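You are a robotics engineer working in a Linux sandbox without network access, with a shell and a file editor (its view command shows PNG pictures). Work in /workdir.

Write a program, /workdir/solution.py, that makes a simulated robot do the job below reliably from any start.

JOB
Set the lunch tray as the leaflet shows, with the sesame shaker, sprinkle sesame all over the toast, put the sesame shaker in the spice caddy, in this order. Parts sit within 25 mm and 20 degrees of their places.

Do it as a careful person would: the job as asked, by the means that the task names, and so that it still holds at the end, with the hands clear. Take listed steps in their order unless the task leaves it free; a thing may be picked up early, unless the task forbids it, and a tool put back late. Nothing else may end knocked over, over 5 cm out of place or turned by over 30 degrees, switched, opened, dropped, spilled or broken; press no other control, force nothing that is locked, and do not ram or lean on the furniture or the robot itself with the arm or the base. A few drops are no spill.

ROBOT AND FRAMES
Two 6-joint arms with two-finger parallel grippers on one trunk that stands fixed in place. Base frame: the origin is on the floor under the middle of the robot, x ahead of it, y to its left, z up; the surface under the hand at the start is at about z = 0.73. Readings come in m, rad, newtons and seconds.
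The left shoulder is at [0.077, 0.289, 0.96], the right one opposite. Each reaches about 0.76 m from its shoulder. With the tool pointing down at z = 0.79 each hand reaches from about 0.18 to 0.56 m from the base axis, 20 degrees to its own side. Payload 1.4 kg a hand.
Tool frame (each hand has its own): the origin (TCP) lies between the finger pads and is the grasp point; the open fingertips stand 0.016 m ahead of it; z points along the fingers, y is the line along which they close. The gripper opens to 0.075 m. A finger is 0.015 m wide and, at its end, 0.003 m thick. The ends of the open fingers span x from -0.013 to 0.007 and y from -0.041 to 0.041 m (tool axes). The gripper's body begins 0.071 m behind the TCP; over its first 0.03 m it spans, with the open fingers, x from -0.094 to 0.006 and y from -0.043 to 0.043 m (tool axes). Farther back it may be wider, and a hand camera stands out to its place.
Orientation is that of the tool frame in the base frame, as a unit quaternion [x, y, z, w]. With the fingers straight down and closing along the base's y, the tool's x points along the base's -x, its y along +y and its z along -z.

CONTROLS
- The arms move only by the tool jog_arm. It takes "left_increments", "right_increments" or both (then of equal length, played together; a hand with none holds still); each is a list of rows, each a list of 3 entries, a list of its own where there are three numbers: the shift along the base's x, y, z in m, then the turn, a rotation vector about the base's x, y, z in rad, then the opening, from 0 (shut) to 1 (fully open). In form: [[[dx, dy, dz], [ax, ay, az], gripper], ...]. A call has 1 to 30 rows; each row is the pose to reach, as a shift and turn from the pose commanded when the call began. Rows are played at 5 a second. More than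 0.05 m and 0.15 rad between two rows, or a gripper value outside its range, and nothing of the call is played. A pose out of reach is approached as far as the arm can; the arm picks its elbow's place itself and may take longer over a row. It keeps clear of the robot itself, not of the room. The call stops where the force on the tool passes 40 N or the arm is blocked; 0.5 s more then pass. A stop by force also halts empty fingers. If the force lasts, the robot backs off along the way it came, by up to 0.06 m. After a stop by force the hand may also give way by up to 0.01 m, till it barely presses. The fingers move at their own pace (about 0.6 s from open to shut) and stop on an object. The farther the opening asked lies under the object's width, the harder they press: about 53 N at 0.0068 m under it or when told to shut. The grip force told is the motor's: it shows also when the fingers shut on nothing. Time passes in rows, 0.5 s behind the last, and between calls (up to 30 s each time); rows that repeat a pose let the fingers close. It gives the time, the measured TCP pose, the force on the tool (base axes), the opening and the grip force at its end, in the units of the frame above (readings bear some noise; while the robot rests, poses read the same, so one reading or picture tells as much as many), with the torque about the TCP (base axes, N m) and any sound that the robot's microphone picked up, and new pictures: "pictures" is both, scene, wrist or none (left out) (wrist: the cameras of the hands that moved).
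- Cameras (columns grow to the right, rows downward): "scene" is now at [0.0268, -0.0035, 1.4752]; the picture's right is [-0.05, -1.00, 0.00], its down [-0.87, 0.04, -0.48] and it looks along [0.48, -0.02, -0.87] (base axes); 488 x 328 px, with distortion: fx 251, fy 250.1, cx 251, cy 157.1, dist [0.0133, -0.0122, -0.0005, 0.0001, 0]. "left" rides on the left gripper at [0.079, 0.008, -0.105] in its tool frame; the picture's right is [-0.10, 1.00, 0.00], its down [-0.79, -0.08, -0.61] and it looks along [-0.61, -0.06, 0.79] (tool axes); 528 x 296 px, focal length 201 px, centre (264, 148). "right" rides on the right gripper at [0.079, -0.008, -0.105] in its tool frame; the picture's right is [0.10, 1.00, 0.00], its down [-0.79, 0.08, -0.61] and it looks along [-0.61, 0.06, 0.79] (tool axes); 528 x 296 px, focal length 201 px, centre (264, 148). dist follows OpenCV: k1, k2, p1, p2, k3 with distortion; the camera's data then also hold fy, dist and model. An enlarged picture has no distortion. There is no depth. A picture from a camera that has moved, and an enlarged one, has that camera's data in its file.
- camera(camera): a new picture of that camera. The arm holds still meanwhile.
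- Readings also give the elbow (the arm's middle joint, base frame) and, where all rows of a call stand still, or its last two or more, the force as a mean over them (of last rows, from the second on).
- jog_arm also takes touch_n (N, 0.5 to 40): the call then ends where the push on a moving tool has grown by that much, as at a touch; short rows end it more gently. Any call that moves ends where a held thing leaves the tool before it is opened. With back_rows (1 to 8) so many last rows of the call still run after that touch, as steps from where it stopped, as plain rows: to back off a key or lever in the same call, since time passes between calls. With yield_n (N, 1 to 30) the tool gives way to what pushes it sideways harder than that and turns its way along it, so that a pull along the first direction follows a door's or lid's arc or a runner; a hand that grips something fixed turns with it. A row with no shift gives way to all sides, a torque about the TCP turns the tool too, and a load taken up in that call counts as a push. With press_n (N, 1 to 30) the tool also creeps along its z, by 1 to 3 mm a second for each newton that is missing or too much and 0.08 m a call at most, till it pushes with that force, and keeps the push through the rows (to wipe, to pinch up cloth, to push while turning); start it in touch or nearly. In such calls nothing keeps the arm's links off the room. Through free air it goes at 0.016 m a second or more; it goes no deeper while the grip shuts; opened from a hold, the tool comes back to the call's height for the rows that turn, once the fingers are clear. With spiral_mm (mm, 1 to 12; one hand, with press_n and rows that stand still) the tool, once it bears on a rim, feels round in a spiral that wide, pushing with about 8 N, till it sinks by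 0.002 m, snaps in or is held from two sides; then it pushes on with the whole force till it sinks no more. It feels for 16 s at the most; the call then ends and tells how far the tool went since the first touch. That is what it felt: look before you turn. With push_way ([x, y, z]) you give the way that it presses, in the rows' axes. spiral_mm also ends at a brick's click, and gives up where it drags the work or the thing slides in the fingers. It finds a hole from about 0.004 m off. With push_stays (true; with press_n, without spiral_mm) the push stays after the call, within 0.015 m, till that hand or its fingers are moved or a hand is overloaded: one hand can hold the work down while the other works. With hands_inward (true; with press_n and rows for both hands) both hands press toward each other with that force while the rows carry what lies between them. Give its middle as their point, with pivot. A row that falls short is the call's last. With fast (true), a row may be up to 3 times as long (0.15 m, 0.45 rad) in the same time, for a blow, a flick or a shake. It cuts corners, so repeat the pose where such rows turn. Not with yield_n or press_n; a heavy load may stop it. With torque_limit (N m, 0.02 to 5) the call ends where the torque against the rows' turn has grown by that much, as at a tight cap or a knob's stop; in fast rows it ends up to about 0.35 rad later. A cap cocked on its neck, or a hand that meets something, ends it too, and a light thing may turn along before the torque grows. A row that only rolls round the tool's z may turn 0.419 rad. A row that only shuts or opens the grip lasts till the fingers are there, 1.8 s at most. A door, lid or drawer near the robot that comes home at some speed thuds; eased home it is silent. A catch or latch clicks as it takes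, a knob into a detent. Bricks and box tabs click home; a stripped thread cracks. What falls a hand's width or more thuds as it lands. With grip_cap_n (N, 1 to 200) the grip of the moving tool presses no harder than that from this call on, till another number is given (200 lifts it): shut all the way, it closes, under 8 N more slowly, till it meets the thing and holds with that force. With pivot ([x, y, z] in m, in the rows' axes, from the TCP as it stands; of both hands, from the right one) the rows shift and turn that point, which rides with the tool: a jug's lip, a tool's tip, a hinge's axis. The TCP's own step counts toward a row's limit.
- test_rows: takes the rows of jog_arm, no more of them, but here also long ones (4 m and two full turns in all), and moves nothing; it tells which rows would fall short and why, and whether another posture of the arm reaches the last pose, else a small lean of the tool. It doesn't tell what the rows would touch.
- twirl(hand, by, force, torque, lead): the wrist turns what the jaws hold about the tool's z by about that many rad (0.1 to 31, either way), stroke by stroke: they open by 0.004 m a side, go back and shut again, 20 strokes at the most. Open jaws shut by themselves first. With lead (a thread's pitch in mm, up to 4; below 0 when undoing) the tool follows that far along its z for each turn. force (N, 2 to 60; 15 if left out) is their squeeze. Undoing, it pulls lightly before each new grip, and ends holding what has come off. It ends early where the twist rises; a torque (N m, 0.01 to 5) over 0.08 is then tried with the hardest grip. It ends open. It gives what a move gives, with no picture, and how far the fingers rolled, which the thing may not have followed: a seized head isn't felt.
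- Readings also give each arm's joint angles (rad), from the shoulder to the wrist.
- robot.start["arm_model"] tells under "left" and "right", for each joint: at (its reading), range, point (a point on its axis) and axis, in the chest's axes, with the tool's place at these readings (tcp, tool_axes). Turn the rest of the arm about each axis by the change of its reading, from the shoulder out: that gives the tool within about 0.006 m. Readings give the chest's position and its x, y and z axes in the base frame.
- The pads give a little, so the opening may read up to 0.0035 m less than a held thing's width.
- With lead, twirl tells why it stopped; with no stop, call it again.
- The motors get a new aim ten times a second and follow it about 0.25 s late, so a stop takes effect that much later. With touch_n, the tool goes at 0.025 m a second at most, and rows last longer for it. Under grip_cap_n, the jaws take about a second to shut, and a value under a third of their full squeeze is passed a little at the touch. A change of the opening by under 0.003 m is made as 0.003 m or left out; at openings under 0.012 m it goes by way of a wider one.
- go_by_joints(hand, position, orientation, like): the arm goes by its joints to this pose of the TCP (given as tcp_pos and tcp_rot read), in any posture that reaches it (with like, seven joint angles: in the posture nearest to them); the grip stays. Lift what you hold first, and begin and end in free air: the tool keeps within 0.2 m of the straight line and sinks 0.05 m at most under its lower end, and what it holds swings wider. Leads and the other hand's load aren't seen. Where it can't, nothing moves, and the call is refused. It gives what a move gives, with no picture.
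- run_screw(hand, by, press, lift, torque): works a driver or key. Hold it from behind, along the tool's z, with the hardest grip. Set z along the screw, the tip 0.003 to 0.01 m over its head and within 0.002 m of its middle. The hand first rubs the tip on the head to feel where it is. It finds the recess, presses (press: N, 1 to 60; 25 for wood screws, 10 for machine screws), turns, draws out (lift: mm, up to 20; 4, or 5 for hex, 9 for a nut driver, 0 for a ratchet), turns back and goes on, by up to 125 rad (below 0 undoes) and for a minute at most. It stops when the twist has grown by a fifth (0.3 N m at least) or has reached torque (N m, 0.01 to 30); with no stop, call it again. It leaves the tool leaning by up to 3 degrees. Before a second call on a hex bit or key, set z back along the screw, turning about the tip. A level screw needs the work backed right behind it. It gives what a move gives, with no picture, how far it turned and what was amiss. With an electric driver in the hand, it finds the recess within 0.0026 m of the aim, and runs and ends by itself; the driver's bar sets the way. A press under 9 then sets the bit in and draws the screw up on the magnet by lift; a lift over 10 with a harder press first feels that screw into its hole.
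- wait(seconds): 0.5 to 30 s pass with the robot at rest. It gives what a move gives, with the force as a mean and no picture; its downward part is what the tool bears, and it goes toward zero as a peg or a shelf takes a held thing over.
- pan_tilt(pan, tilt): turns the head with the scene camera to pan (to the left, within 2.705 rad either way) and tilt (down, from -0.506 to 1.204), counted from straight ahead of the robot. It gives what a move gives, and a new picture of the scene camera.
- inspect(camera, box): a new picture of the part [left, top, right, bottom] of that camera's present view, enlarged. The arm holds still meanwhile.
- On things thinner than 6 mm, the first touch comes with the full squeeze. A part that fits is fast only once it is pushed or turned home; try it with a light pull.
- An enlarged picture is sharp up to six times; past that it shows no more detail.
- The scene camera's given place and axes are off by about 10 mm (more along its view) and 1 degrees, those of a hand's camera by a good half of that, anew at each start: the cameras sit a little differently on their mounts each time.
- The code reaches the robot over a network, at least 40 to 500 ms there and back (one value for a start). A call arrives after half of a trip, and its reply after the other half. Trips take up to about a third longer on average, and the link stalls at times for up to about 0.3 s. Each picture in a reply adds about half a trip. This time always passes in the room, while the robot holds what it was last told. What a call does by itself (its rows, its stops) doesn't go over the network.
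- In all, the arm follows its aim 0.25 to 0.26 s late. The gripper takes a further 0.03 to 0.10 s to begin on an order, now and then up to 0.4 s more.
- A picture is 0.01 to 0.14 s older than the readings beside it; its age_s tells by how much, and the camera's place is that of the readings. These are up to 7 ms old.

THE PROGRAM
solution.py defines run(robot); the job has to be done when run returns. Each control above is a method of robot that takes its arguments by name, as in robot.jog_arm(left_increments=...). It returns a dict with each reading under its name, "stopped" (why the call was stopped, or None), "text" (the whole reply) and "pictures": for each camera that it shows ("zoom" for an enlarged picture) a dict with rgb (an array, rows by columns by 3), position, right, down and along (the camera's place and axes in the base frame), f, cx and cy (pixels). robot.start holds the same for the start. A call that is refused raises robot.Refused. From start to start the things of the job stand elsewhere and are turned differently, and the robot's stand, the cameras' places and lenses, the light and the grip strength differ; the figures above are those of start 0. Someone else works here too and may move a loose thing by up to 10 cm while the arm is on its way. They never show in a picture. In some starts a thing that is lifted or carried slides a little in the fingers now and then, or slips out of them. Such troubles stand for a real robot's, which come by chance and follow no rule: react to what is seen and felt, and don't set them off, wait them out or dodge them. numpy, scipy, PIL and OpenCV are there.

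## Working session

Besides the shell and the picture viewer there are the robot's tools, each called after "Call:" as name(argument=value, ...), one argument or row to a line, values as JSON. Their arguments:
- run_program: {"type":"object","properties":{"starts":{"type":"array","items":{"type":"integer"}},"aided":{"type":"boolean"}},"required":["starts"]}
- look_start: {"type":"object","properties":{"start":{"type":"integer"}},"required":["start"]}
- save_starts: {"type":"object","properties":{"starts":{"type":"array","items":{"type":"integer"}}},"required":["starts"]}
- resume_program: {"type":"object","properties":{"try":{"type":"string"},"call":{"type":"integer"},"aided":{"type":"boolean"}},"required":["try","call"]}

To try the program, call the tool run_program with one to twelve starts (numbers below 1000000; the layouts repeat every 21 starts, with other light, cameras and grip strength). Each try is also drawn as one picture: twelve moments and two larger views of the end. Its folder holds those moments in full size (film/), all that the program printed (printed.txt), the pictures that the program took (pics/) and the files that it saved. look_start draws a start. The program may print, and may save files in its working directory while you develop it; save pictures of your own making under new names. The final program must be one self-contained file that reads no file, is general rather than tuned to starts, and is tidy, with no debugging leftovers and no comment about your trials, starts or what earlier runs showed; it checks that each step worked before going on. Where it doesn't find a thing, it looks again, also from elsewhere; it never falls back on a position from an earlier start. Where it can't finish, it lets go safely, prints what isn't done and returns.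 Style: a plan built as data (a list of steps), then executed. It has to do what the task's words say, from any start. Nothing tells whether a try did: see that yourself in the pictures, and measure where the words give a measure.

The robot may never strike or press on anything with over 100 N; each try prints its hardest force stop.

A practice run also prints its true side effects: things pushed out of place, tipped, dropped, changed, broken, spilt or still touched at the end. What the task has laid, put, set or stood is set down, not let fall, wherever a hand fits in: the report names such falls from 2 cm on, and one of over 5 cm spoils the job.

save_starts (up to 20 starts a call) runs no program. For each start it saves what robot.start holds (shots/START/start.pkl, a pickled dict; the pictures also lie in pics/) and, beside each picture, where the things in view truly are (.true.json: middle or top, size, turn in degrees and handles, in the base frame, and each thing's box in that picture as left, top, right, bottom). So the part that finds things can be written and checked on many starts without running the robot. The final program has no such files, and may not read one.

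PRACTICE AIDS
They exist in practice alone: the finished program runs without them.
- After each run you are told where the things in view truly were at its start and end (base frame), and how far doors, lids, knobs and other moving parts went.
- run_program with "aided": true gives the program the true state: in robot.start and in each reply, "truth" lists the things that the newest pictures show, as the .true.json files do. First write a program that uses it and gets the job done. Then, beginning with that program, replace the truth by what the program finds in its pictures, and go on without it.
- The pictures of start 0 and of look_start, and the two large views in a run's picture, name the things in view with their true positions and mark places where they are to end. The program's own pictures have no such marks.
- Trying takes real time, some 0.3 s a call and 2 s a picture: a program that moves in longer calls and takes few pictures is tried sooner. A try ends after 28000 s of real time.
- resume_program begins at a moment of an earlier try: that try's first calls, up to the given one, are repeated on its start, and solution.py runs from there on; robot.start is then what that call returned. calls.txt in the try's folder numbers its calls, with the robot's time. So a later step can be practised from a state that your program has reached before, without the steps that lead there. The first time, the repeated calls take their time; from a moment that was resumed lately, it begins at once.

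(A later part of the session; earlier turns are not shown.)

```bash
cd /workdir; cat src/c_vision.py src/d_arm.py
```

```text
# ---------------------------------------------------------------- pictures

TRAY_HUE = np.array([1.0, 0.81, 0.29])
MAP_CELL = 0.005
NEAR = 0.13  # edges that are nearer to a camera are measured in steps of more than a pixel


class View:
    """A picture with its pinhole camera; the camera's frame has x right, y down and z along."""

    def __init__(self, picture, gains=(1.0, 1.0, 1.0), pose=None):
        self.rgb = np.minimum(picture["rgb"] * np.float32(gains), 255)
        self.given = frame(picture["position"], Rotation.from_matrix(
            np.c_[picture["right"], picture["down"], picture["along"]]).as_matrix())
        self.pose = self.given if pose is None else pose
        self.f, self.centre = picture["f"], np.array([picture["cx"], picture["cy"]]) - 0.5
        self.size = np.array(self.rgb.shape[1::-1])
        self.blocked = np.zeros(self.rgb.shape[:2], np.float32)
        self.layers = {}

    def local(self, points):
        return (np.asarray(points) - self.pose[:3, 3]) @ self.pose[:3, :3]

    def project(self, points):
        p = self.local(points)
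        return self.f * p[..., :2] / np.maximum(p[..., 2:], 1e-3) + self.centre

    def rays(self, pixels):
        p = (np.asarray(pixels, float) - self.centre) / self.f
        return unit(np.concatenate([p, np.ones_like(p[..., :1])], -1) @ self.pose[:3, :3].T)

    def on_level(self, pixels, z):
        rays = self.rays(pixels)
        return self.pose[:3, 3] + rays * ((z - self.pose[2, 3]) / rays[..., 2:])

    def mask(self, points, margin=0):
        """Where the convex hull of the points lies in the picture."""
        mask = np.zeros(self.rgb.shape[:2], np.uint8)
        points = points[self.local(points)[:, 2] > 0.01]
        if len(points) > 2:
            hull = cv2.convexHull(np.round(self.project(points)).astype(np.int32))
            cv2.fillConvexPoly(mask, hull, 1)
            if margin:
                cv2.polylines(mask, [hull], True, 1, 2 * margin)
        return mask.astype(np.float32)

    def block(self, points, margin=3):
        self.blocked = np.maximum(self.blocked, self.mask(points, margin))

    def layer(self, colour):
        """How much each pixel is of that colour, from 0 to 1."""
        if not self.layers:
            r, g, b = np.moveaxis(cv2.GaussianBlur(self.rgb, (0, 0), 0.6) + 3.0, -1, 0)
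            gr, br = g / r, b / r
            wood = (abs(gr - 0.70) < 0.05) & (abs(br - 0.42) < 0.08)
            hue = (g - b) / np.maximum(r - b, 1)
            level, tint = (np.median(r[wood]), np.median(hue[wood])) if wood.mean() > 0.02 else (150.0, 0.49)
            m = self.layers
            m["blue"] = ramp(br, 0.85, 1.1) * ramp(b / g, 1.06, 1.22) * ramp(b, 30, 50)
            m["purple"] = ramp(b / g, 1.12, 1.35) * ramp(gr, 0.95, 0.82) * ramp(br, 0.7, 0.9)
            m["green"] = ramp(gr, 0.92, 1.2) * ramp(g / b, 1.1, 1.25)
            m["pale"] = ramp(br, 0.53, 0.72) * ramp(r / level, 0.4, 0.55) * ramp(gr, 0.72, 0.8) * (1 - m["green"])
            m["yellow"] = ramp(gr - br, 0.37, 0.47) * ramp(gr, 0.70, 0.75) * ramp(gr, 1.1, 1.02)
            glare = ramp(r, 225, 250)
            m["orange"] = ramp(gr - 0.1 * glare, 0.63, 0.56) * ramp(br - 0.1 * glare, 0.32, 0.22) * ramp(gr - br, 0.17, 0.25)
            m["red"] = ramp(gr, 0.56, 0.42) * ramp(gr - br, 0.27, 0.19) * ramp(br, 0.7, 0.55)
            m["rosy"] = ramp(gr, 0.78, 0.62)
            m["walnut"] = ramp(tint - hue, 0.015, 0.075) * ramp(r / level, 1.1, 0.9) * ramp(gr, 0.45, 0.52) * ramp(br, 0.7, 0.6)
            m["moss"] = ramp(gr, 0.8, 1.05) * ramp(g / b, 1.1, 1.25) * ramp(r / level, 0.85, 0.6)
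            m["collar"] = np.max([m["green"], m["moss"], ramp(np.maximum(r, g) / level, 0.25, 0.15)], 0)
            m["glass"] = ramp(br + 1.2 * gr, 1.44, 1.64) * ramp(r, 250, 220)
            m["crumb"] = 1 - m["pale"]
            m["carton"] = np.minimum(m["pale"] + m["blue"], 1)
            m["cup"] = np.minimum(m["pale"] + m["purple"], 1)
        return self.layers[colour]

    def plan_view(self, image, z, corner, shape, cell):
        """The image as it would lie on the level z: rows along the base's y, columns along its x."""
        k = np.array([[self.f, 0, self.centre[0]], [0, self.f, self.centre[1]], [0, 0, 1]])
        plane = np.c_[[cell, 0, 0], [0, cell, 0], np.r_[corner, z] - self.pose[:3, 3]]
        return cv2.warpPerspective(image, k @ self.pose[:3, :3].T @ plane, tuple(shape),
                                   flags=cv2.INTER_LINEAR | cv2.WARP_INVERSE_MAP)


def sample(image, pixels, outside=0.0):
    pixels = np.asarray(pixels, np.float32)
    flat = pixels.reshape(-1, pixels.shape[-2], 2)
    values = cv2.remap(image, flat, None, cv2.INTER_LINEAR, borderValue=outside)
    return values.reshape(pixels.shape[:-1] + image.shape[2:])


def stitch(tiles):
    """One picture from enlarged parts of one camera's view."""
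    f = tiles[0]["f"]
    spans = np.array([np.array([-t["cx"], -t["cy"], t["rgb"].shape[1] - t["cx"], t["rgb"].shape[0] - t["cy"]])
                      * f / t["f"] for t in tiles])
    low = spans[:, :2].min(0)
    size = (spans[:, 2:].max(0) - low).astype(int)
    rgb = np.zeros((size[1], size[0], 3), np.uint8)
    for t in tiles:
        k = f / t["f"]
        move = np.array([[k, 0, k * (0.5 - t["cx"]) - low[0] - 0.5], [0, k, k * (0.5 - t["cy"]) - low[1] - 0.5]])
        cv2.warpAffine(t["rgb"], move, tuple(size), rgb, cv2.INTER_LINEAR, cv2.BORDER_TRANSPARENT)
    return dict(tiles[0], rgb=rgb, f=f, cx=-low[0], cy=-low[1])


def white_balance(picture):
    """Gains that give the tray its usual hue."""
    rgb = picture["rgb"].reshape(-1, 3).astype(float) + 1
    hue = rgb / rgb[:, :1]
    tray = (hue[:, 1] - hue[:, 2] > 0.44) & (abs(hue[:, 1] - 0.81) < 0.1) & (rgb[:, 0] > 100) & (rgb[:, 0] < 250)
    return TRAY_HUE / np.median(hue[tray], 0) if tray.sum() > 500 else np.ones(3)


def table_top(view, known):
    """The known map of the table with what a view adds to it: rows along the base's y, columns along its x."""
    bare = np.uint8((view.layer("glass") < 0.05) & (view.blocked == 0))
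    bare = cv2.morphologyEx(bare, cv2.MORPH_OPEN, np.ones((int(view.f / 20),) * 2))
    edges, _ = cv2.findContours(bare, cv2.RETR_EXTERNAL, cv2.CHAIN_APPROX_SIMPLE)
    wood = cv2.fillPoly(np.zeros_like(bare), [max(edges, key=cv2.contourArea)], 1)
    plan = view.plan_view(wood, TABLE, TABLE_LOW, ((TABLE_HIGH - TABLE_LOW) / MAP_CELL).astype(int), MAP_CELL)
    inland = cv2.dilate(cv2.erode(plan, np.ones((21, 21))), np.ones((17, 17)))  # without the legs and the edge
    top = np.maximum(inland, known).astype(np.float32)
    return cv2.fillConvexPoly(top, cv2.convexHull(cv2.findNonZero(top)), 1) if top.any() else top


def on_table(top, points):
    return sample(top, (points[..., :2] - TABLE_LOW) / MAP_CELL) > 0.5


def specks(plan):
    """Where a picture of the toast shows small spots that are darker or bluer than what is round them."""
    smooth = cv2.GaussianBlur(plan, (0, 0), 0.8)
    ground = cv2.medianBlur(np.clip(smooth, 0, 255).astype(np.uint8), 13).astype(np.float32)
    contrast = np.maximum(ground[..., 0] - smooth[..., 0], smooth[..., 2] - ground[..., 2]) / (ground[..., 0] + 10)
    return np.argwhere((contrast > 0.1) & (contrast == cv2.dilate(contrast, np.ones((3, 3)))))[:, ::-1]


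def sticks_out(view, milk):
    """Whether a straw is seen to stand in the milk's hole."""
    leans = np.linspace(-0.2, 0.2, 17)
    ways = grid(leans, leans, [1.0])[:, None] * np.linspace(0.008, 0.045, 12)[:, None]
    return sample(view.layer("rosy"), view.project(apply(milk, ways + MILK_TOP * UP))).mean(1).max() > 0.55


def detect(view, name, low, high, z, yaws=None):
    """How well the best upright pose of a thing with its middle between two corners matches, and that pose."""
    shape = SHAPES[name]
    radius = max(np.linalg.norm(points[:, :2], axis=1).max() for _, _, points in shape.probes)
    cell = 0.005 if radius > 0.15 else 0.0025
    reach = int(radius / cell) + 2
    corner = np.asarray(low) - reach * cell
    size = ((np.asarray(high) - low) / cell).astype(int) + 2 * reach + 1
    free = 1 - view.blocked
    plans = [[view.plan_view(image, z + points[0, 2], corner, size, cell) for image in (view.layer(colour) * free, free)]
             for colour, _, points in shape.probes]
    if yaws is None:
        yaws = [0.0] if shape.period is None else np.arange(0, shape.period, 2.0 / reach)
    best = (-np.inf, None)
    for yaw in yaws:
        total = 0.0
        for (plan, shown), (_, weight, points) in zip(plans, shape.probes):
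            cells = np.round(points @ about(2, yaw).T / cell).astype(int) + reach
            kernel = np.zeros((2 * reach + 1,) * 2, np.float32)
            np.add.at(kernel, (cells[:, 1], cells[:, 0]), 1 / len(points))
            match, share = (cv2.matchTemplate(image, kernel, cv2.TM_CCORR) for image in (plan, shown))
            total = total + weight * match / np.maximum(0.8 * share + 0.2, 0.6 if weight > 0 else 0.0)
        _, score, _, at = cv2.minMaxLoc(total)
        if score > best[0]:
            best = (score, frame(np.r_[low + np.array(at) * cell, z], about(2, yaw)))
    return best


def outline(view, points, spacing=5.0, most=70):
    """Points on the seen edge of a convex body, with their outward directions in the picture."""
    points = points[view.local(points)[:, 2] > 0.02]
    if len(points) < 3:
        return np.zeros((0, 3)), np.zeros((0, 2))
    pixels = view.project(points)
    ring = cv2.convexHull(pixels.astype(np.float32), returnPoints=False).ravel()
    ahead = np.roll(ring, -1)
    steps = pixels[ahead] - pixels[ring]
    lengths = np.linalg.norm(steps, axis=1) + 1e-9
    ends = np.cumsum(lengths)
    along = np.linspace(0, ends[-1], int(np.clip(ends[-1] / spacing, 16, 1500)), endpoint=False)
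    k = np.searchsorted(ends, along, "right")
    share = 1 - (ends[k] - along) / lengths[k]
    found = points[ring[k]] + share[:, None] * (points[ahead[k]] - points[ring[k]])
    normals = steps[k] @ [[0, -1], [1, 0]] / lengths[k, None]
    pixels = view.project(found)
    inside = np.flatnonzero(np.all((pixels > 4) & (pixels < view.size - 5), 1))
    inside = inside[::len(inside) // most + 1]
    return found[inside], normals[inside]


def visible_edges(view, poses, names):
    """(name, colour, points, normals) of each outline, without what the robot or a nearer thing hides."""
    edges, hidden = [], view.blocked
    order = sorted(poses, key=lambda n: np.inf if n == "tray" else np.linalg.norm(
        apply(poses[n], SHAPES[n].points).mean(0) - view.pose[:3, 3]))
    for name in order:
        for colour, points in SHAPES[name].outlines if name in names else []:
            found, normals = outline(view, apply(poses[name], points))
            if len(found):
                free = sample(hidden, view.project(found)) < 0.5
                if free.sum() > 3:
                    edges.append((name, colour, found[free], normals[free]))
        if SHAPES[name].hides:
            hidden = np.maximum(hidden, view.mask(apply(poses[name], SHAPES[name].points), 2))
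    return edges


def find_edges(view, colour, points, normals, reach):
    """How far out along each normal the colour ends (pixels), and how clearly."""
    steps = np.arange(-reach - 3, reach + 3.1, 0.5)
    pixels = view.project(points)
    profile = sample(view.layer(colour), pixels[:, None] + steps[:, None] * normals[:, None])
    drop = (profile[:, 1:-11] + profile[:, 3:-9] - profile[:, 9:-3] - profile[:, 11:-1]) / 2
    k = np.argmax(drop * np.exp(-0.5 * (steps[6:-6] / reach) ** 2), 1)
    offset, clarity = steps[6:-6][k], drop[np.arange(len(k)), k]
    fine = np.arange(-3, 3.1, 0.5)
    rgb = sample(view.rgb, pixels[:, None] + (offset[:, None] + fine)[..., None] * normals[:, None])
    change = rgb[:, -3:].mean(1) - rgb[:, :3].mean(1)
    slope = np.maximum(np.einsum("nkc,nc->nk", np.diff(rgb, axis=1), change), 0) ** 2
    offset = offset + slope @ (fine[1:] - 0.25) / (slope.sum(1) + 1e-9)
    return offset, clarity * (sample(view.blocked, pixels + offset[:, None] * normals, 1.0) < 0.5)


def align(view, poses, span):
    """Turns the view's camera by up to span (rad) so that the known things lie on their edges."""
    edges = visible_edges(view, poses, [n for n in poses if n != "leaflet"])
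    steps = np.linspace(-span, span, 2 * int(span / 0.012) + 1)
    turns = grid(steps, steps, steps[::3] - steps[::3].mean())
    matrices, score = turn(turns), -2.0 * np.sum((turns / span) ** 2, 1)
    for _, colour, points, normals in edges:
        p = view.local(points[::2]) @ matrices
        pixels = view.f * p[..., :2] / np.maximum(p[..., 2:], 1e-3) + view.centre
        layer = cv2.GaussianBlur(view.layer(colour), (0, 0), 1.5)
        seen = sample(view.blocked, pixels, 1.0) < 0.5
        score += (seen * (sample(layer, pixels - 3 * normals[::2]) - sample(layer, pixels + 3 * normals[::2]))).sum(1)
    view.pose = view.pose @ frame(rotation=matrices[np.argmax(score)])


def slid(view, name, pose, tool):
    """The pose of a held thing that suits a view best, where it may have slid down and swung between the fingers."""
    drops = np.arange(-0.012, HOLDS[name].slide + 0.008, 0.001)
    best = (-np.inf, pose)
    for swing in np.linspace(-0.48, 0.48, 17):
        swung = tool @ frame(rotation=about(1, swing)) @ inverse(tool) @ pose
        score = -0.12 * ramp(abs(swing), 0.0, 0.03) - 0.2 * abs(swing) - 0.04 * ramp(abs(drops), 0.0, 0.005)
        for colour, points in SHAPES[name].outlines:
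            found, normals = outline(view, apply(swung, points), 2.0, 100)
            if len(found):
                pixels, layer = view.project(found - drops[:, None, None] * UP), view.layer(colour)
                contrast = sample(layer, pixels - 2 * normals) - sample(layer, pixels + 2 * normals)
                score += np.mean((sample(view.blocked, pixels, 1.0) < 0.5) * (contrast - 0.1), 1)
        if score.max() > best[0]:
            best = (score.max(), shifted(swung, -drops[np.argmax(score)] * UP))
    return best[1]


def fit(view, poses, spreads, camera=None, reaches=(8, 5, 3, 2, 2)):
    """Moves the things, and the camera if it has a prior, till the outlines lie on the picture's edges.

    spreads gives, for each thing to use, how far its pose may be off (the covariance of a twist);
    camera is (expected pose, 6 x 6 covariance). Returns the new poses, the share of each outline that
    was found and the number of its points in view, and the information that the picture gave on the camera.
    """
    poses, first, names = dict(poses), dict(poses), list(spreads)
    column = {name: 6 + 6 * k for k, name in enumerate(names)}
    size = 6 + 6 * len(names)
    prior = block_diag(np.zeros((6, 6)), *[np.linalg.inv(spreads[name]) for name in names])
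    expected, trust = (view.pose, np.eye(6) * 1e14) if camera is None else (camera[0], np.linalg.inv(camera[1]))
    for reach in reaches:
        blocks, seen = [], {name: np.zeros(2) for name in names}
        for name, colour, points, normals in visible_edges(view, poses, names):
            p = view.local(points)
            scale = np.clip(NEAR / p[:, 2:], 1, 3)
            offset, clarity = find_edges(view, colour, points, normals * scale, reach)
            seen[name] += np.sum((clarity > 0.25) & (abs(offset) < 1.5)), len(points)
            pull = np.c_[normals, -np.sum(normals * p[:, :2], 1) / p[:, 2]] @ view.pose[:3, :3].T
            pull *= view.f / p[:, 2:] / scale
            rows = np.zeros((len(points), size))
            rows[:, :6] = -np.c_[pull, np.cross(points - view.pose[:3, 3], pull)]
            rows[:, column[name]:column[name] + 6] = np.c_[pull, np.cross(points - poses[name][:3, 3], pull)]
            blocks.append((rows, offset, ramp(clarity, 0.15, 0.45)))
        back = prior @ np.concatenate([np.zeros(6)] + [gap(poses[n], first[n]) for n in names])
        step = np.zeros(size)
        for tolerance in (reach, reach / 2, reach / 3, reach / 4):
            normal, right = prior.copy(), back.copy()
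            for rows, offset, weight in blocks:
                weight = weight / (1 + ((offset - rows @ step) / max(tolerance, 0.7)) ** 2) ** 2
                mean, share = weight @ rows, 1 / (weight.sum() + 10.0)  # blur widens a whole outline alike
                normal += rows.T @ (rows * weight[:, None]) - share * np.outer(mean, mean)
                right += rows.T @ (offset * weight) - share * mean * (weight @ offset)
            shown = normal[:6, :6] - normal[:6, 6:] @ np.linalg.solve(normal[6:, 6:], normal[6:, :6])
            normal[:6, :6] += trust
            right[:6] += trust @ gap(view.pose, expected)
            step = np.linalg.solve(normal, right)
        view.pose = nudged(view.pose, step[:6])
        for name in names:
            poses[name] = nudged(poses[name], step[column[name]:column[name] + 6])
    return poses, {name: (hits / max(count, 1), count) for name, (hits, count) in seen.items()}, shown



# ---------------------------------------------------------------- things that have fallen

def evidence(view, name, poses, top):
    """For each of a thing's looks, how much each pixel tells for it or against it; known things tell nothing."""
    def masks(names, margin):
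        return [view.mask(apply(poses[other], SHAPES[other].points), margin) for other in names if other in poses]

    beyond = ~on_table(top, view.on_level(np.indices(view.size).T, TABLE))
    margin = int(view.f / 250) + 1
    known = np.max([view.blocked, beyond, *masks(set(SHAPES) - {"tray", "caddy", "plate", "toast"}, margin)], 0)
    china = np.clip(sum(masks(["plate"], margin)) - sum(masks(["toast"], 0)), 0, 1)
    return [np.interp(view.layer(colour), (0, 1), weights) * (1 - known) * (1 - china * (colour not in ("red", "blue", "moss")))
            for colour, weights, _ in FALLS[name].looks]


def likely_points(view, name, poses, top):
    """The points of the table where a view shows most of a thing's colour, and little of it round about."""
    size = view.f * FALLS[name].length / np.linalg.norm(view.pose[:3, 3] - view.on_level(view.centre, TABLE))
    shown = np.maximum(evidence(view, name, poses, top), 0).sum(0)
    blobs = cv2.GaussianBlur(shown, (0, 0), size / 4) - cv2.GaussianBlur(shown, (0, 0), size / 2)
    peaks = np.argwhere(blobs == cv2.dilate(blobs, np.ones((int(size), int(size)))))
    return view.on_level(peaks[np.argsort(-blobs[tuple(peaks.T)])[:3], ::-1], TABLE + FALLS[name].radius)


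def best_pose(views, name, point, poses, top):
    """How well a thing near a point matches some views, about 1 at best, and in which pose, lying or not."""
    fall = FALLS[name]
    sights = [(view, image * (np.linalg.norm(point - view.pose[:3, 3]) / view.f) ** 2, points[::4])
              for view in views for image, (_, _, points) in zip(evidence(view, name, poses, top), fall.looks)]

    def pose_of(x):
        rotation = about(2, x[3]) @ about(1, x[4])
        foot = point[:2] + x[:2] - rotation[:2, 2] * fall.length / 2
        return frame(np.r_[foot, TABLE + x[2] - np.min(sights[0][2] @ rotation[2])], rotation)

    def misfit(x):
        pose, area = pose_of(x), 0.0
        for view, image, points in sights:
            hull = cv2.convexHull(np.round(view.project(apply(pose, points))).astype(np.int32))
            (u0, v0), (u1, v1) = np.clip([hull.min((0, 1)), hull.max((0, 1)) + 1], 0, view.size)
            if u1 > u0 and v1 > v0:
                mask = cv2.fillConvexPoly(np.zeros((v1 - v0, u1 - u0), np.float32), hull - [u0, v0], 1)
                area += np.sum(image[v0:v1, u0:u1] * mask)
        return x[2] - area / (2 * fall.radius * fall.length * len(views))

    bounds = [(-0.05, 0.05), (-0.05, 0.05), (0.0, 0.04), (-4.0, 4.0), (0.0, 2.2)]
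    result = differential_evolution(misfit, bounds, strategy="rand1bin", maxiter=150, popsize=12, tol=0.005,
                                    mutation=(0.3, 0.8), recombination=0.9, seed=0, polish=False)
    return -result.fun, pose_of(result.x)

# ---------------------------------------------------------------- the robot's build

OPENING = 0.075
WRIST_TO_TCP = np.array([0.044, 0.0, 0.1665])
UPPER_ARM, FOREARM, FOREARM_BEND, WRIST_LINK = 0.264, 0.25224, 0.2402, 0.074
JOINT_LOW = np.array([-2.583, -1.536, 0.035, -1.536, 0.035, -2.059])
JOINT_HIGH = np.array([3.019, 2.059, 3.054, 1.536, 3.107, 2.059])
FINGERTIP = np.array([0.005, 0.0017, 0.016])
# A finger's sections: z, x from, x to, thickness.
FINGER = np.array([[0.016, -0.008, 0.006, 0.003], [-0.004, -0.020, 0.007, 0.007], [-0.056, -0.094, 0.009, 0.026],
                   [-0.075, -0.094, 0.009, 0.029]])


def shoulder(hand):
    return np.array([0.06, 0.3 * SIDE[hand], 0.96])


def chain(hand, joints):
    """The tool's pose, and a point on each joint's axis with that axis, for any array of joint angles."""
    s, q = SIDE[hand], np.moveaxis(np.asarray(joints, float), -1, 0)
    links = (([0, 0, 0], 2, -s, q[0]), ([0.02, 0, 0], 1, 1, q[1]), ([0, 0, UPPER_ARM], 1, 1, q[2]),
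             ([-0.06, 0, 0.245], 1, 1, q[3]), ([0, 0, WRIST_LINK], 0, -s, q[4] - np.pi / 2), ([0, 0, 0], 2, -s, q[5]))
    pose, points, axes = frame(shoulder(hand)), [], []
    for offset, axis, sign, angle in links:
        pose = pose @ frame(offset, about(axis, sign * angle))
        points.append(pose[..., :3, 3])
        axes.append(sign * pose[..., :3, axis])
    return pose @ frame(WRIST_TO_TCP), np.stack(points, -2), np.stack(axes, -2)


def joints_for(hand, tool):
    """Joint angles for tool poses, and the room (rad) that is left to the nearest limit; below 0 is out of reach."""
    s, rotation = SIDE[hand], tool[..., :3, :3]
    wrist = tool[..., :3, 3] - rotation @ WRIST_TO_TCP - shoulder(hand)
    azimuth = np.arctan2(wrist[..., 1], wrist[..., 0])
    local = about(2, -azimuth) @ rotation
    pitch = np.arctan2(local[..., 0, 2], local[..., 2, 2]) % (2 * np.pi)
    out = np.hypot(wrist[..., 0], wrist[..., 1]) - 0.02 - WRIST_LINK * np.sin(pitch)
    up = wrist[..., 2] - WRIST_LINK * np.cos(pitch)
    stretch = (out ** 2 + up ** 2 - UPPER_ARM ** 2 - FOREARM ** 2) / (2 * UPPER_ARM * FOREARM)
    bend = np.arccos(np.clip(stretch, -1, 1))
    lift = np.arctan2(out, up) - np.arctan2(FOREARM * np.sin(bend), UPPER_ARM + FOREARM * np.cos(bend))
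    joints = np.stack([-s * azimuth, lift, bend + FOREARM_BEND, pitch - lift - bend - FOREARM_BEND,
                       np.pi / 2 + s * np.arcsin(np.clip(local[..., 1, 2], -1, 1)),
                       -s * np.arctan2(local[..., 1, 0], local[..., 1, 1])], -1)
    room = np.minimum(joints - JOINT_LOW, JOINT_HIGH - joints).min(-1)
    return joints, np.minimum(room, 1.5 * (0.97 - stretch))


def finger_corners(width, side):
    return np.array([[x, side * (width / 2 + y), z] for z, x0, x1, thick in FINGER for x in (x0, x1) for y in (0, thick)])


BODY_CORNERS = grid([-0.094, 0.009], [-0.045, 0.045], [-0.071, -0.105])


def fingertips_in(view):
    """The pixels of the two open fingers' tips; None unless both stand out against the tray or the wood."""
    tray = view.layer("yellow") > 0.5
    if tray.mean() < 0.1:
        return None
    red, _, blue = np.moveaxis(cv2.GaussianBlur(view.rgb, (0, 0), 0.8), -1, 0)
    warmth = (red - blue) / np.median((red - blue)[tray])
    dark = np.uint8((warmth < 0.33) & (red < 0.7 * np.median(red[tray])))
    dark, tips = cv2.morphologyEx(dark, cv2.MORPH_OPEN, np.ones((2, 2))), []
    for half in np.array_split(np.arange(view.size[0]), 2):
        _, parts, stats, _ = cv2.connectedComponentsWithStats(dark[:, half])
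        v, u = np.nonzero(parts == np.argmax(np.r_[0, stats[1:, cv2.CC_STAT_AREA]]))
        top = v <= v.min() + 2
        tips.append([half[u[top]].mean(), v.min() + 2.5 - top.sum() / (v == v.min() + 2).sum()])
    halo = np.array(tips)[:, None] - circle(8.0, 0.0, 24)[:13, :2]
    return np.array(tips) if np.mean(sample(warmth, halo) > 0.45, 1).min() > 0.8 else None


def fit_mount(view, tool, width):
    """The camera's true pose on the hand, from where it sees the fingertips; None if they aren't seen."""
    pixels = fingertips_in(view)
    if pixels is None:
        return None
    given = inverse(tool) @ view.given
    tips = np.array([(FINGERTIP + [0, width / 2, 0]) * [1, side, 1] for side in (-1, 1)])
    spread = np.array([0.008, 0.008, 0.008, 0.01, 0.01, 0.01])

    def misfit(twist):
        view.pose = nudged(given, twist)
        return np.r_[(view.project(tips) - pixels).ravel() / 0.7, twist / spread]

    result = least_squares(misfit, np.zeros(6), x_scale=spread)
    return nudged(given, result.x) if result.cost < 12 else None
```

```bash
cd /workdir; cat src/e_motion.py; cat src/g_world.py
```

```text
# ---------------------------------------------------------------- one arm

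BACKLASH = np.array([0.0007, 0.0035, 0.002, 0.012, 0.009, 0.010])
FLEX = np.array([0.0, 0.0, 0.0, 0.14, 0.21, 0.0])
# What may be wrong with the readings: the arm's stand, the tool, each joint's zero, each joint's passing play.
ERROR_SPREAD = np.array([0.015, 0.015, 0.012, 0.012, 0.012, 0.02] + [0.002] * 3 + [0.007] * 3
                        + [0.002, 0.002, 0.004, 0.04, 0.025, 0.035] + [0.002, 0.002, 0.001, 0.004, 0.004, 0.006])
STAND, TOOL, ZERO, PLAY = (slice(k, k + 6) for k in range(0, 24, 6))
SPARE = 0.05


def joint_line(*stops):
    """Closely spaced joint angles from stop to stop."""
    parts = [np.linspace(a, b, int(abs(b - a).max() / 0.04) + 2) for a, b in zip(stops, stops[1:])]
    return np.vstack(parts)


class Arm:
    """Moves one arm in the frame of the scene camera, and learns from the hand's camera where it truly is."""

    def __init__(self, robot, hand):
        self.robot, self.hand = robot, hand
        self.errors, self.covariance = np.zeros(24), np.diag(ERROR_SPREAD ** 2)
        self.slack, self.opening = np.zeros(6), OPENING
        self.gains, self.calibrated = np.ones(3), False
        self.held = self.grip = None
        self.q = np.zeros(6)
        self.read(robot.start)
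        self.lens = View(robot.start["pictures"][hand])
        self.mount = inverse(chain(hand, self.q)[0]) @ self.lens.given

    def read(self, reply):
        q = np.delete(reply[self.hand + "_joint angles"], 2)
        keep = np.ones(24)
        keep[PLAY] = np.exp(-np.linalg.norm(q - self.q) / 1.0)
        self.errors = self.errors * keep
        self.covariance = self.covariance * np.outer(keep, keep) + np.diag((1 - keep ** 2) * ERROR_SPREAD ** 2)
        self.q, self.width, self.squeeze = q, reply[self.hand + "_width"], reply[self.hand + "_grip_force"]
        return reply

    def feels(self, name, least=0.0, give=0.007):
        """Whether the fingers press on something as wide as the named thing, or narrower by give."""
        width = HOLDS[name].width
        return self.squeeze >= least and max(width - give, 0.4 * width) < self.width < width + 0.006

    def model(self, q, errors):
        """The true stand, joint offsets and tool offset under these errors."""
        tool, points, axes = chain(self.hand, q)
        lever = (points[..., 4, :] + tool[..., :3, 3])[..., None, :] / 2 - points
        offsets = errors[ZERO] + errors[PLAY] + FLEX * np.sum(np.cross(lever, -UP) * axes, -1)
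        base = frame(shoulder(self.hand))
        return nudged(base, errors[STAND]) @ inverse(base), offsets, nudged(frame(), errors[TOOL])

    def tool_at(self, q, errors=None):
        stand, offsets, tip = self.model(q, self.errors if errors is None else errors)
        return stand @ chain(self.hand, q + offsets)[0] @ tip

    @property
    def tool(self):
        return self.tool_at(self.q)

    def joints(self, tools):
        """The joint readings that bring the tool to these true poses, and the room left to the limits."""
        stand, _, tip = self.model(self.q, self.errors)
        q, room = joints_for(self.hand, inverse(stand) @ tools @ inverse(tip))
        q = q - self.model(q, self.errors)[1]
        return q, np.minimum(room, np.minimum(q - JOINT_LOW, JOINT_HIGH - q).min(-1))

    def links(self, q):
        """The true tool poses, and the points and axes of the joints."""
        stand, offsets, tip = self.model(q, self.errors)
        tools, points, axes = chain(self.hand, q + offsets)
        return stand @ tools @ tip, apply(stand, points), axes

    def camera(self):
        """Where the hand's camera should be, that pose's covariance, and how it changes with the errors."""
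        pose = self.tool @ self.mount
        slopes = np.array([gap(pose, self.tool_at(self.q, self.errors + 1e-4 * e) @ self.mount) / 1e-4
                           for e in np.eye(24)]).T
        return pose, slopes @ self.covariance @ slopes.T, slopes

    def learn(self, found, information):
        """Takes in the camera's pose that a picture gave, fitted with camera() as its prior."""
        expected, spread, slopes = self.camera()
        gain = self.covariance @ slopes.T @ np.linalg.inv(spread)
        left = np.linalg.inv(np.linalg.inv(spread) + information)
        self.errors = self.errors + gain @ gap(expected, found)
        self.covariance = self.covariance - gain @ (spread - left) @ gain.T

    def play(self, joints, rests=2, **options):
        """One call through these joint angles, with the joints' backlash taken up."""
        start, last, rows = chain(self.hand, self.q + BACKLASH * self.slack)[0], self.q, []
        for q in joints:
            self.slack, last = np.clip(self.slack + (q - last) / 0.003, -1, 1), q
            step = gap(start, chain(self.hand, q + BACKLASH * self.slack)[0])
            rows.append([step[:3].tolist(), step[3:].tolist(), self.opening / OPENING])
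        firm = self.held and self.feels(self.held)
        try:
            reply = self.read(self.robot.jog_arm(**{self.hand + "_increments": rows + rows[-1:] * rests}, **options))
        except self.robot.Refused as refusal:
            raise Trouble(f"a move was refused: {refusal}")
        if self.held and ("left the tool" in reply["text"] or not self.feels(self.held, give=OPENING)):
            name, self.held = self.held, None
            raise Slip(name)
        if firm and not self.feels(self.held):
            self.grip = shifted(self.grip, HOLDS[self.held].slide * UP)
            raise Trouble(f"the {self.held} has slid till it hangs loosely")
        if reply["stopped"] and not options.keys() & {"grip_cap_n", "touch_n"}:
            raise Trouble(f"the {self.hand} arm was stopped: {reply['stopped']}")
        if "out of reach" in reply["text"] and not reply["stopped"]:
            rest = self.rest_of(np.array(joints), reply["text"])
            return self.play(rest, rests, **options) if len(rest) else reply
        return reply

    def rest_of(self, joints, text):
        """What is left of a call that ended at a row a little out of reach, moved off the robot's body if need be."""
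        short = re.search(r"row (\d+): (.*); short by ([\d.]+) m and ([\d.]+) rad", text)
        if not short or "other arm" in short[2] or float(short[3]) > 0.03 or float(short[4]) > 0.12:
            raise Trouble(f"the {self.hand} arm can't reach a pose")
        rest = joints[int(short[1]):]
        if "body" in short[2] and len(rest):
            away = (float(short[3]) + 0.003) * np.array([1.0, 0.0, 0.5])
            rest = joints_for(self.hand, shifted(chain(self.hand, rest)[0], away))[0]
        return rest

    def follow(self, path, speed=0.04):
        """Along closely spaced joint angles, setting off and stopping gently; speed is in metres per row."""
        path = np.vstack([self.q, np.clip(path, JOINT_LOW + 0.02, JOINT_HIGH - 0.02)])
        tools = chain(self.hand, path)[0]
        steps = np.maximum(np.linalg.norm(np.diff(tools[:, :3, 3], axis=0), axis=1),
                           0.35 * np.linalg.norm(rotvec(tools[1:, :3, :3] @ inverse(tools[:-1])[:, :3, :3]), axis=1))
        along = np.r_[0, np.cumsum(steps + 1e-9)]
        calls = int(along[-1] / (17 * speed)) + 1
        share = np.linspace(0, 1, int(1.5 * along[-1] / calls / speed) + 3)[1:]
        for k in range(calls):
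            stations = (k + share ** 2 * (3 - 2 * share)) * along[-1] / calls
            self.play(np.transpose([np.interp(stations, along, q) for q in path.T]), rests=2 * (k == calls - 1))

    def reach(self, tool, speed=0.015, within=0.0015):
        """Straight to a true pose nearby, going after what is left of the way."""
        q, room = self.joints(tool)
        if room < 0:
            raise Trouble("a pose is out of reach")
        for _ in range(3):
            self.follow(joint_line(self.q, q), speed)
            if np.linalg.norm(gap(self.tool, tool) * [1, 1, 1, 0.08, 0.08, 0.04]) < within:
                break

    def creep(self, point, *shifts):
        """Takes a point that rides on the hand through small shifts. The wrist, which has much play, stays as it is."""
        _, points, axes = self.links(self.q)
        steps = np.array(shifts) @ np.linalg.inv(np.cross(axes[:3], point - points[:3]))
        self.follow(self.q + np.pad(steps, ((0, 0), (0, 3))), 0.004)

    def fingers(self, opening, force=200):
        self.opening = float(np.clip(opening, 0, OPENING))
        self.play([self.q], rests=1 if opening else 7, grip_cap_n=force)

    def box_round(self, point, width):
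        """The part of the hand's picture, that many pixels wide, that shows a point."""
        self.lens.pose = self.tool @ self.mount
        half = self.lens.size * width / self.lens.size[0] / 2
        middle = np.clip(self.lens.project(point), half, self.lens.size - half)
        return np.r_[middle - half, middle + half].astype(int).tolist()

    def view(self, box=None):
        """What the hand's camera sees, all of it or enlarged, with the hand itself blocked out."""
        reply = self.robot.inspect(camera=self.hand, box=box) if box else self.robot.camera(camera=self.hand)
        view = View(reply["pictures"]["zoom" if box else self.hand], self.gains, self.mount)
        margin = int(view.f / 70) + 1
        for side, k in product((-1, 1), range(len(FINGER) - 1)):
            view.block(finger_corners(self.width, side)[4 * k:4 * k + 8], margin)
        view.block(BODY_CORNERS, margin)
        view.pose = self.tool @ self.mount
        return view


# ---------------------------------------------------------------- knowing where things are

HEAD = (-0.08, 1.0)
SEARCH_ORDER = ("tray", "leaflet", "plate", "toast", "bowl", "milk", "jelly", "mandarin", "salad", "spoon", "straw",
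                "shaker", "caddy")
TRAY_FACING = np.radians(-125)  # the leaflet's top is the tray's far side, or its right side if it lies crosswise
IN_HAND = (12, 8, 5, 3, 2, 2)  # how far the edges of a held thing are sought, in pixels
STANDS = {"spoon": ("rest", 0.012), "straw": ("holder", 0.005)}
LOOKOUTS = ((0.40, 0.35), (0.40, 0.05), (0.52, 0.30))
ROBOT_POINTS = grid(np.linspace(-0.1, 0.16, 6), np.linspace(-0.44, 0.44, 30), [0.03, 0.128])


class World:
    """The poses of the things, kept up to date from the scene camera and the hands' cameras."""

    def __init__(self, robot):
        self.robot = robot
        self.arms = [Arm(robot, hand) for hand in SIDE]
        self.poses = {"robot": frame([0, 0, TABLE])}
        self.missing, self.taken, self.doubted = set(SEARCH_ORDER), set(), {}
        self.eye = self.gains = self.boxes = self.lens = self.plain = None
        self.top, self.doses, self.sprinkled = 0.0, 0, False

    def held(self):
        return [arm.held for arm in self.arms if arm.held]

    def shaped(self):
        """The things whose outlines can be fitted."""
        unfit = ["leaflet", "toast"] + [name for name in riders("milk", self.poses) if name not in self.held()]
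        return {name: pose for name, pose in self.poses.items() if name in SHAPES and name not in unfit}

    def forget(self, name):
        self.missing |= {name, *riders(name, self.poses)} & set(SEARCH_ORDER)
        self.poses = without(self.poses, name)

    def put(self, name, pose):
        """Records a thing's pose, and that of what rides on it or holds it."""
        for rider in riders(name, self.poses):
            self.poses[rider] = pose @ inverse(self.poses[name]) @ self.poses[rider]
        if name in STANDS and name not in self.taken:
            self.poses[STANDS[name][0]] = pose
        self.poses[name] = pose

    def scene_view(self):
        """The table in one sharp picture, with the robot blocked out."""
        if self.boxes is None:
            whole = self.lens = View(self.robot.pan_tilt(pan=HEAD[0], tilt=HEAD[1])["pictures"]["scene"])
            width, height = (whole.size * 0.35).astype(int)
            top = int(np.clip(whole.project([0.93, 0, TABLE])[1], 0, whole.size[1] - 2 * height))
            self.boxes = [[int(u), v, int(u + width), int(v + height)] for v in (top, int(top + height - 4))
                          for u in np.linspace(0, whole.size[0] - width, 3)]
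        picture = stitch([self.robot.inspect(camera="scene", box=box)["pictures"]["zoom"] for box in self.boxes])
        if self.gains is None:
            self.gains = white_balance(picture)
        view = View(picture, self.gains, self.eye)
        view.blocked = cv2.dilate((picture["rgb"].max(2) == 0).astype(np.float32), np.ones((5, 5)))
        view.block(apply(self.poses["robot"], ROBOT_POINTS), 10)
        cube = grid([-0.05, 0.05], [-0.05, 0.05], [-0.05, 0.05])
        for arm in self.arms:
            tool, joints, _ = arm.links(arm.q)
            stations = np.vstack([joints[1:5], tool[:3, 3]])
            for a, b in zip(stations, stations[1:]):
                view.block(np.vstack([a + cube, b + cube]))
        return view

    def find(self, view, name):
        """A thing's upright pose in a view, sought where it was and then on the whole table; None if it isn't there."""
        if name == "straw" and "straw" in self.taken and "milk" in self.poses and sticks_out(view, self.poses["milk"]):
            return shifted(self.poses["milk"], SEAT * UP)
        stand, lift = STANDS.get(name, (None, 0.0))
        regions = [self.square(name, 0.14), (TABLE_LOW, TABLE_HIGH)]
        if name == "toast":
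            regions = [self.square("plate", 0.025)]
        elif name == "straw" and name in self.taken:
            regions = [self.square(stand, 0.02)]
        elif name in self.taken and name in self.lost():
            regions = []
        yaws = np.arange(-2.2, -0.9, 0.025) if name == "leaflet" else None
        for low, high in filter(None, regions):
            score, pose = detect(view, name, low, high, TABLE + lift, yaws)
            if score > SHAPES[name].needs:
                if stand and name in self.taken and np.linalg.norm((pose - self.poses[stand])[:2, 3]) > 0.03:
                    lift = 0.0
                if name not in ("tray", "caddy", "leaflet"):
                    pose[2, 3] = floor_under(pose[:3, 3], self.poses) + lift
                if name == "tray":
                    pose[:3, :3] = about(2, TRAY_FACING + wrap(yaw_of(pose) - TRAY_FACING, np.pi))
                return pose
        return None

    def square(self, name, half):
        """Two corners of a square round a thing's last known place, if it has one."""
        return (self.poses[name][:2, 3] - half, self.poses[name][:2, 3] + half) if name in self.poses else None

    def scan(self, view, names, camera=None):
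        """Finds the named things in a view, each where no other has been found, and fits them to their outlines."""
        blocked, covers, found = view.blocked, {}, []
        for name in SEARCH_ORDER:
            view.blocked = np.max([blocked, *[cover for other, cover in covers.items()
                                              if name != "straw" and (name, other) != ("shaker", "leaflet")]], 0)
            pose = self.find(view, name) if name in names else None
            if pose is not None:
                self.put(name, pose)
                found.append(name)
            if (pose is not None or name not in names and name in self.poses) and name not in ("tray", "plate", "shaker"):
                body = "plate" if name == "toast" else name
                covers[name] = view.mask(apply(self.poses[body], SHAPES[body].points))
        view.blocked = blocked
        spreads = {name: looseness(0.008, 0, 0, 0.1 * bool(SHAPES[name].period)) for name in found if name in self.shaped()}
        if spreads:
            poses, _, _ = fit(view, self.shaped(), spreads, camera)
            for name in spreads:
                self.put(name, poses[name])
        gone = {name for name in names if name not in self.poses or self.in_sight(view, name)}
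        self.missing = (self.missing | gone) - set(found)

    def in_sight(self, view, name):
        """Whether most of a thing would be in a view if it were still where it was."""
        return sample(view.blocked, view.project(apply(self.poses[name], SHAPES[name].points)), 1.0).mean() < 0.25

    def true_eye(self, view):
        """The scene camera's pose from which the things have their true sizes, starting with the tray."""
        def tray_score(pose):
            view.pose = pose
            return detect(view, "tray", TABLE_LOW, TABLE_HIGH, TABLE)[0]

        view.pose = max(shifted(view.given, np.outer(np.linspace(-0.045, 0.045, 7), UP)), key=tray_score)
        for _ in range(2):
            self.scan(view, SEARCH_ORDER, (view.given, looseness(0.001, 0.015, 0.02, 0.001)))
            self.poses = {"robot": self.poses["robot"]}
        return view.pose

    def survey(self):
        """Parks the empty hands and finds everything anew."""
        for arm in self.arms:
            if not arm.held:
                self.park(arm)
        view = self.scene_view()
        if self.eye is None:
            self.eye = self.lens.pose = self.true_eye(view)
        self.top = table_top(view, self.top)
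        self.scan(view, [name for name in SEARCH_ORDER if name not in self.held()])
        for arm in self.arms:
            if not arm.calibrated:
                self.require("tray")
                self.calibrate(arm)
        for name in self.lost():
            self.locate(name, view)

    def lookouts(self):
        """Views of the table from elsewhere, by the cameras of the empty hands."""
        for (x, y), arm in product(LOOKOUTS, self.arms[::-1]):
            if arm.calibrated and not arm.held:
                self.go(arm, arm.joints(frame([x, y * SIDE[arm.hand], 0.96], about(1, -0.5) @ DOWN))[0])
                self.look(arm)
                view = self.hand_view(arm)
                self.park(arm)
                yield view

    def require(self, name):
        """Makes sure that a thing has been found, with the hands' cameras if the scene camera doesn't show it."""
        for view in self.lookouts() if name in self.missing - set(self.lost()) else []:
            self.scan(view, [name])
            if name not in self.missing:
                break
        if name in self.missing or name not in self.poses:
            raise Trouble(f"the {name} isn't found")

    def lost(self):
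        """The missing things that may have toppled."""
        return [name for name in FALLS if name in self.missing and not {name, fallen(name)} & set(self.held())]

    def locate(self, name, scene):
        """Finds a lost thing however it lies: roughly in one view, then well with two more from a hand's camera."""
        self.forget(name)
        self.forget(fallen(name))
        middle = FALLS[name].length / 2 * UP
        for view in concatenated([scene], self.lookouts()):
            score, pose = max([best_pose([view], name, point, self.poses, self.top)
                               for point in likely_points(view, name, self.poses, self.top)], key=itemgetter(0))
            if score > 0.08:
                point = apply(pose, middle)
                score, pose = best_pose(self.close_views(point, [view]), name, point, self.poses, self.top)
                if score > 0.15:
                    break
        else:
            return
        if tilt_of(pose) < 0.25:
            foot = apply(pose, middle) - middle
            floor = floor_under(foot, self.poses)
            self.put(name, frame(np.r_[foot[:2], foot[2] if foot[2] > floor + 0.008 else floor], upright(pose)[:3, :3]))
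            self.missing.discard(name)
        else:
            self.poses[fallen(name)] = pose @ inverse(FALLS[name].lying)

    def close_views(self, point, views):
        """The views of a point and two more, from other sides, by the nearer hand's camera."""
        arm = min(self.arms, key=lambda arm: bool(arm.held) + np.linalg.norm(point - shoulder(arm.hand)))
        for _ in range(2):
            self.go(arm, vantage(arm, point, views, self.poses))
            self.look(arm)
            views = [*views, self.hand_view(arm, arm.box_round(point, 240))]
        self.park(arm)
        return views

    def seed_counts(self):
        """How many seeds lie round each of the toast's spots."""
        toast, cell = self.poses["toast"], 0.0006
        middle = self.lens.project(toast[:3, 3] + 0.02 * UP)
        box = np.r_[middle - [51, 34], middle + [51, 34]].astype(int).tolist()
        view = View(self.robot.inspect(camera="scene", box=box)["pictures"]["zoom"], self.gains, self.eye)
        corner = toast[:2, 3] - 0.1
        seeds = specks(view.plan_view(view.rgb, toast[2, 3] + 0.02, corner, (334, 334), cell)) * cell + corner
        counts = np.sum(np.linalg.norm(seeds[:, None] - apply(toast, TOAST_SPOTS)[:, :2], axis=2) < 0.016, 0)
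        if self.plain is None:
            self.plain = counts
        return counts - self.plain

    def go(self, arm, joints):
        arm.follow(joint_line(*route(arm, joints, self.poses, arm.width)))

    def park(self, arm):
        side = SIDE[arm.hand]
        joints = joints_for(arm.hand, frame([0.10, 0.62 * side, 0.94], about(2, 1.45 * side) @ DOWN))[0]
        if abs(joints - arm.q).max() > 0.15:
            self.go(arm, joints)

    def hand_view(self, arm, box=None):
        view = arm.view(box)
        view.block(apply(self.poses["robot"], ROBOT_POINTS), 4)
        return view

    def look(self, arm, target=None):
        """Fits the hand's camera and the things that it sees to each other; tells how well each was seen."""
        view = self.hand_view(arm)
        expected, spread, _ = arm.camera()
        if arm.held:
            self.put(arm.held, arm.tool @ inverse(arm.grip))
        poses = self.shaped()
        spreads = {name: looseness(0.005 if name in (target, "caddy") else 0.002, 0.0005, 0.003,
                                   0.03 * bool(SHAPES[name].period))
                   for name in poses if name != arm.held and name not in self.missing}
        spreads["tray"] = looseness(0.001, 0.0005, 0.002, 0.005)
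        unsure = np.sqrt(np.trace(spread[3:, 3:]))
        if unsure > 0.02:
            align(view, {name: poses[name] for name in spreads}, min(2.5 * unsure, 0.16))
        poses, seen, information = fit(view, poses, spreads, (expected, spread))
        if target in seen and seen[target][1] > 10 and seen[target][0] < (0.15 if arm.held else 0.3):
            self.doubt(target)
        arm.learn(view.pose, information)
        for name in spreads:
            if seen[name][0] > 0.5:
                self.put(name, poses[name])
        if arm.held:
            seen[arm.held] = self.feel(arm, view)
        return seen

    def doubt(self, name):
        """Breaks a step off because a thing isn't seen, unless it has been found there again since the last time."""
        place = self.poses[name][:3, 3]
        if np.linalg.norm(place - self.doubted.get(name, 0.0)) > 0.008:
            self.doubted[name] = place
            raise Trouble(f"the {name} isn't where it was")

    def feel(self, arm, view):
        """Fits the held thing's pose in the hand. A shaker whose collar isn't where it was is sought farther off."""
        name, pose = arm.held, arm.tool @ inverse(arm.grip)
        spread = looseness(0.003, 0.002, HOLDS[name].sag, 0.05 * bool(SHAPES[name].period or HOLDS[name].flare),
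                           lever=arm.tool[:3, 3] - pose[:3, 3])
        poses, seen, _ = fit(view, {name: pose}, {name: spread}, reaches=IN_HAND)
        if name == "shaker" and seen[name][0] < 0.3:
            poses, seen, _ = fit(view, {name: slid(view, name, pose, arm.tool)}, {name: spread}, reaches=IN_HAND)
        if seen[name][0] > 0.4:
            arm.grip = inverse(poses[name]) @ arm.tool
        self.put(name, arm.tool @ inverse(arm.grip))
        return seen[name]

    def calibrate(self, arm):
        """Finds the place of a hand's camera from the fingertips, and the arm's errors from three views of the tray."""
        side, middle = SIDE[arm.hand], self.poses["tray"][:3, 3]
        spot = np.array([np.clip(middle[0] - 0.08, 0.27, 0.38), middle[1] + 0.04 * side, 0.89])
        arm.opening, mount = OPENING, None
        for roll, tilt in ((0.0, 0.0), (-0.9, -0.25), (0.6, -0.3)):
            goal = arm.joints(frame(spot, about(2, side * roll) @ about(1, tilt) @ DOWN))[0]
            arm.follow(joint_line(*route(arm, goal, self.poses, OPENING)))
            if mount is None:
                reply = self.robot.inspect(camera=arm.hand, box=[158, 60, 370, 179])
                arm.gains = white_balance(reply["pictures"]["zoom"])
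                mount = fit_mount(View(reply["pictures"]["zoom"], arm.gains), chain(arm.hand, arm.q)[0], arm.width)
                arm.mount = arm.mount if mount is None else mount
            self.look(arm)
        arm.calibrated = True
        self.poses["robot"] = arm.model(arm.q, arm.errors)[0] @ frame([0, 0, TABLE])
        self.park(arm)
```

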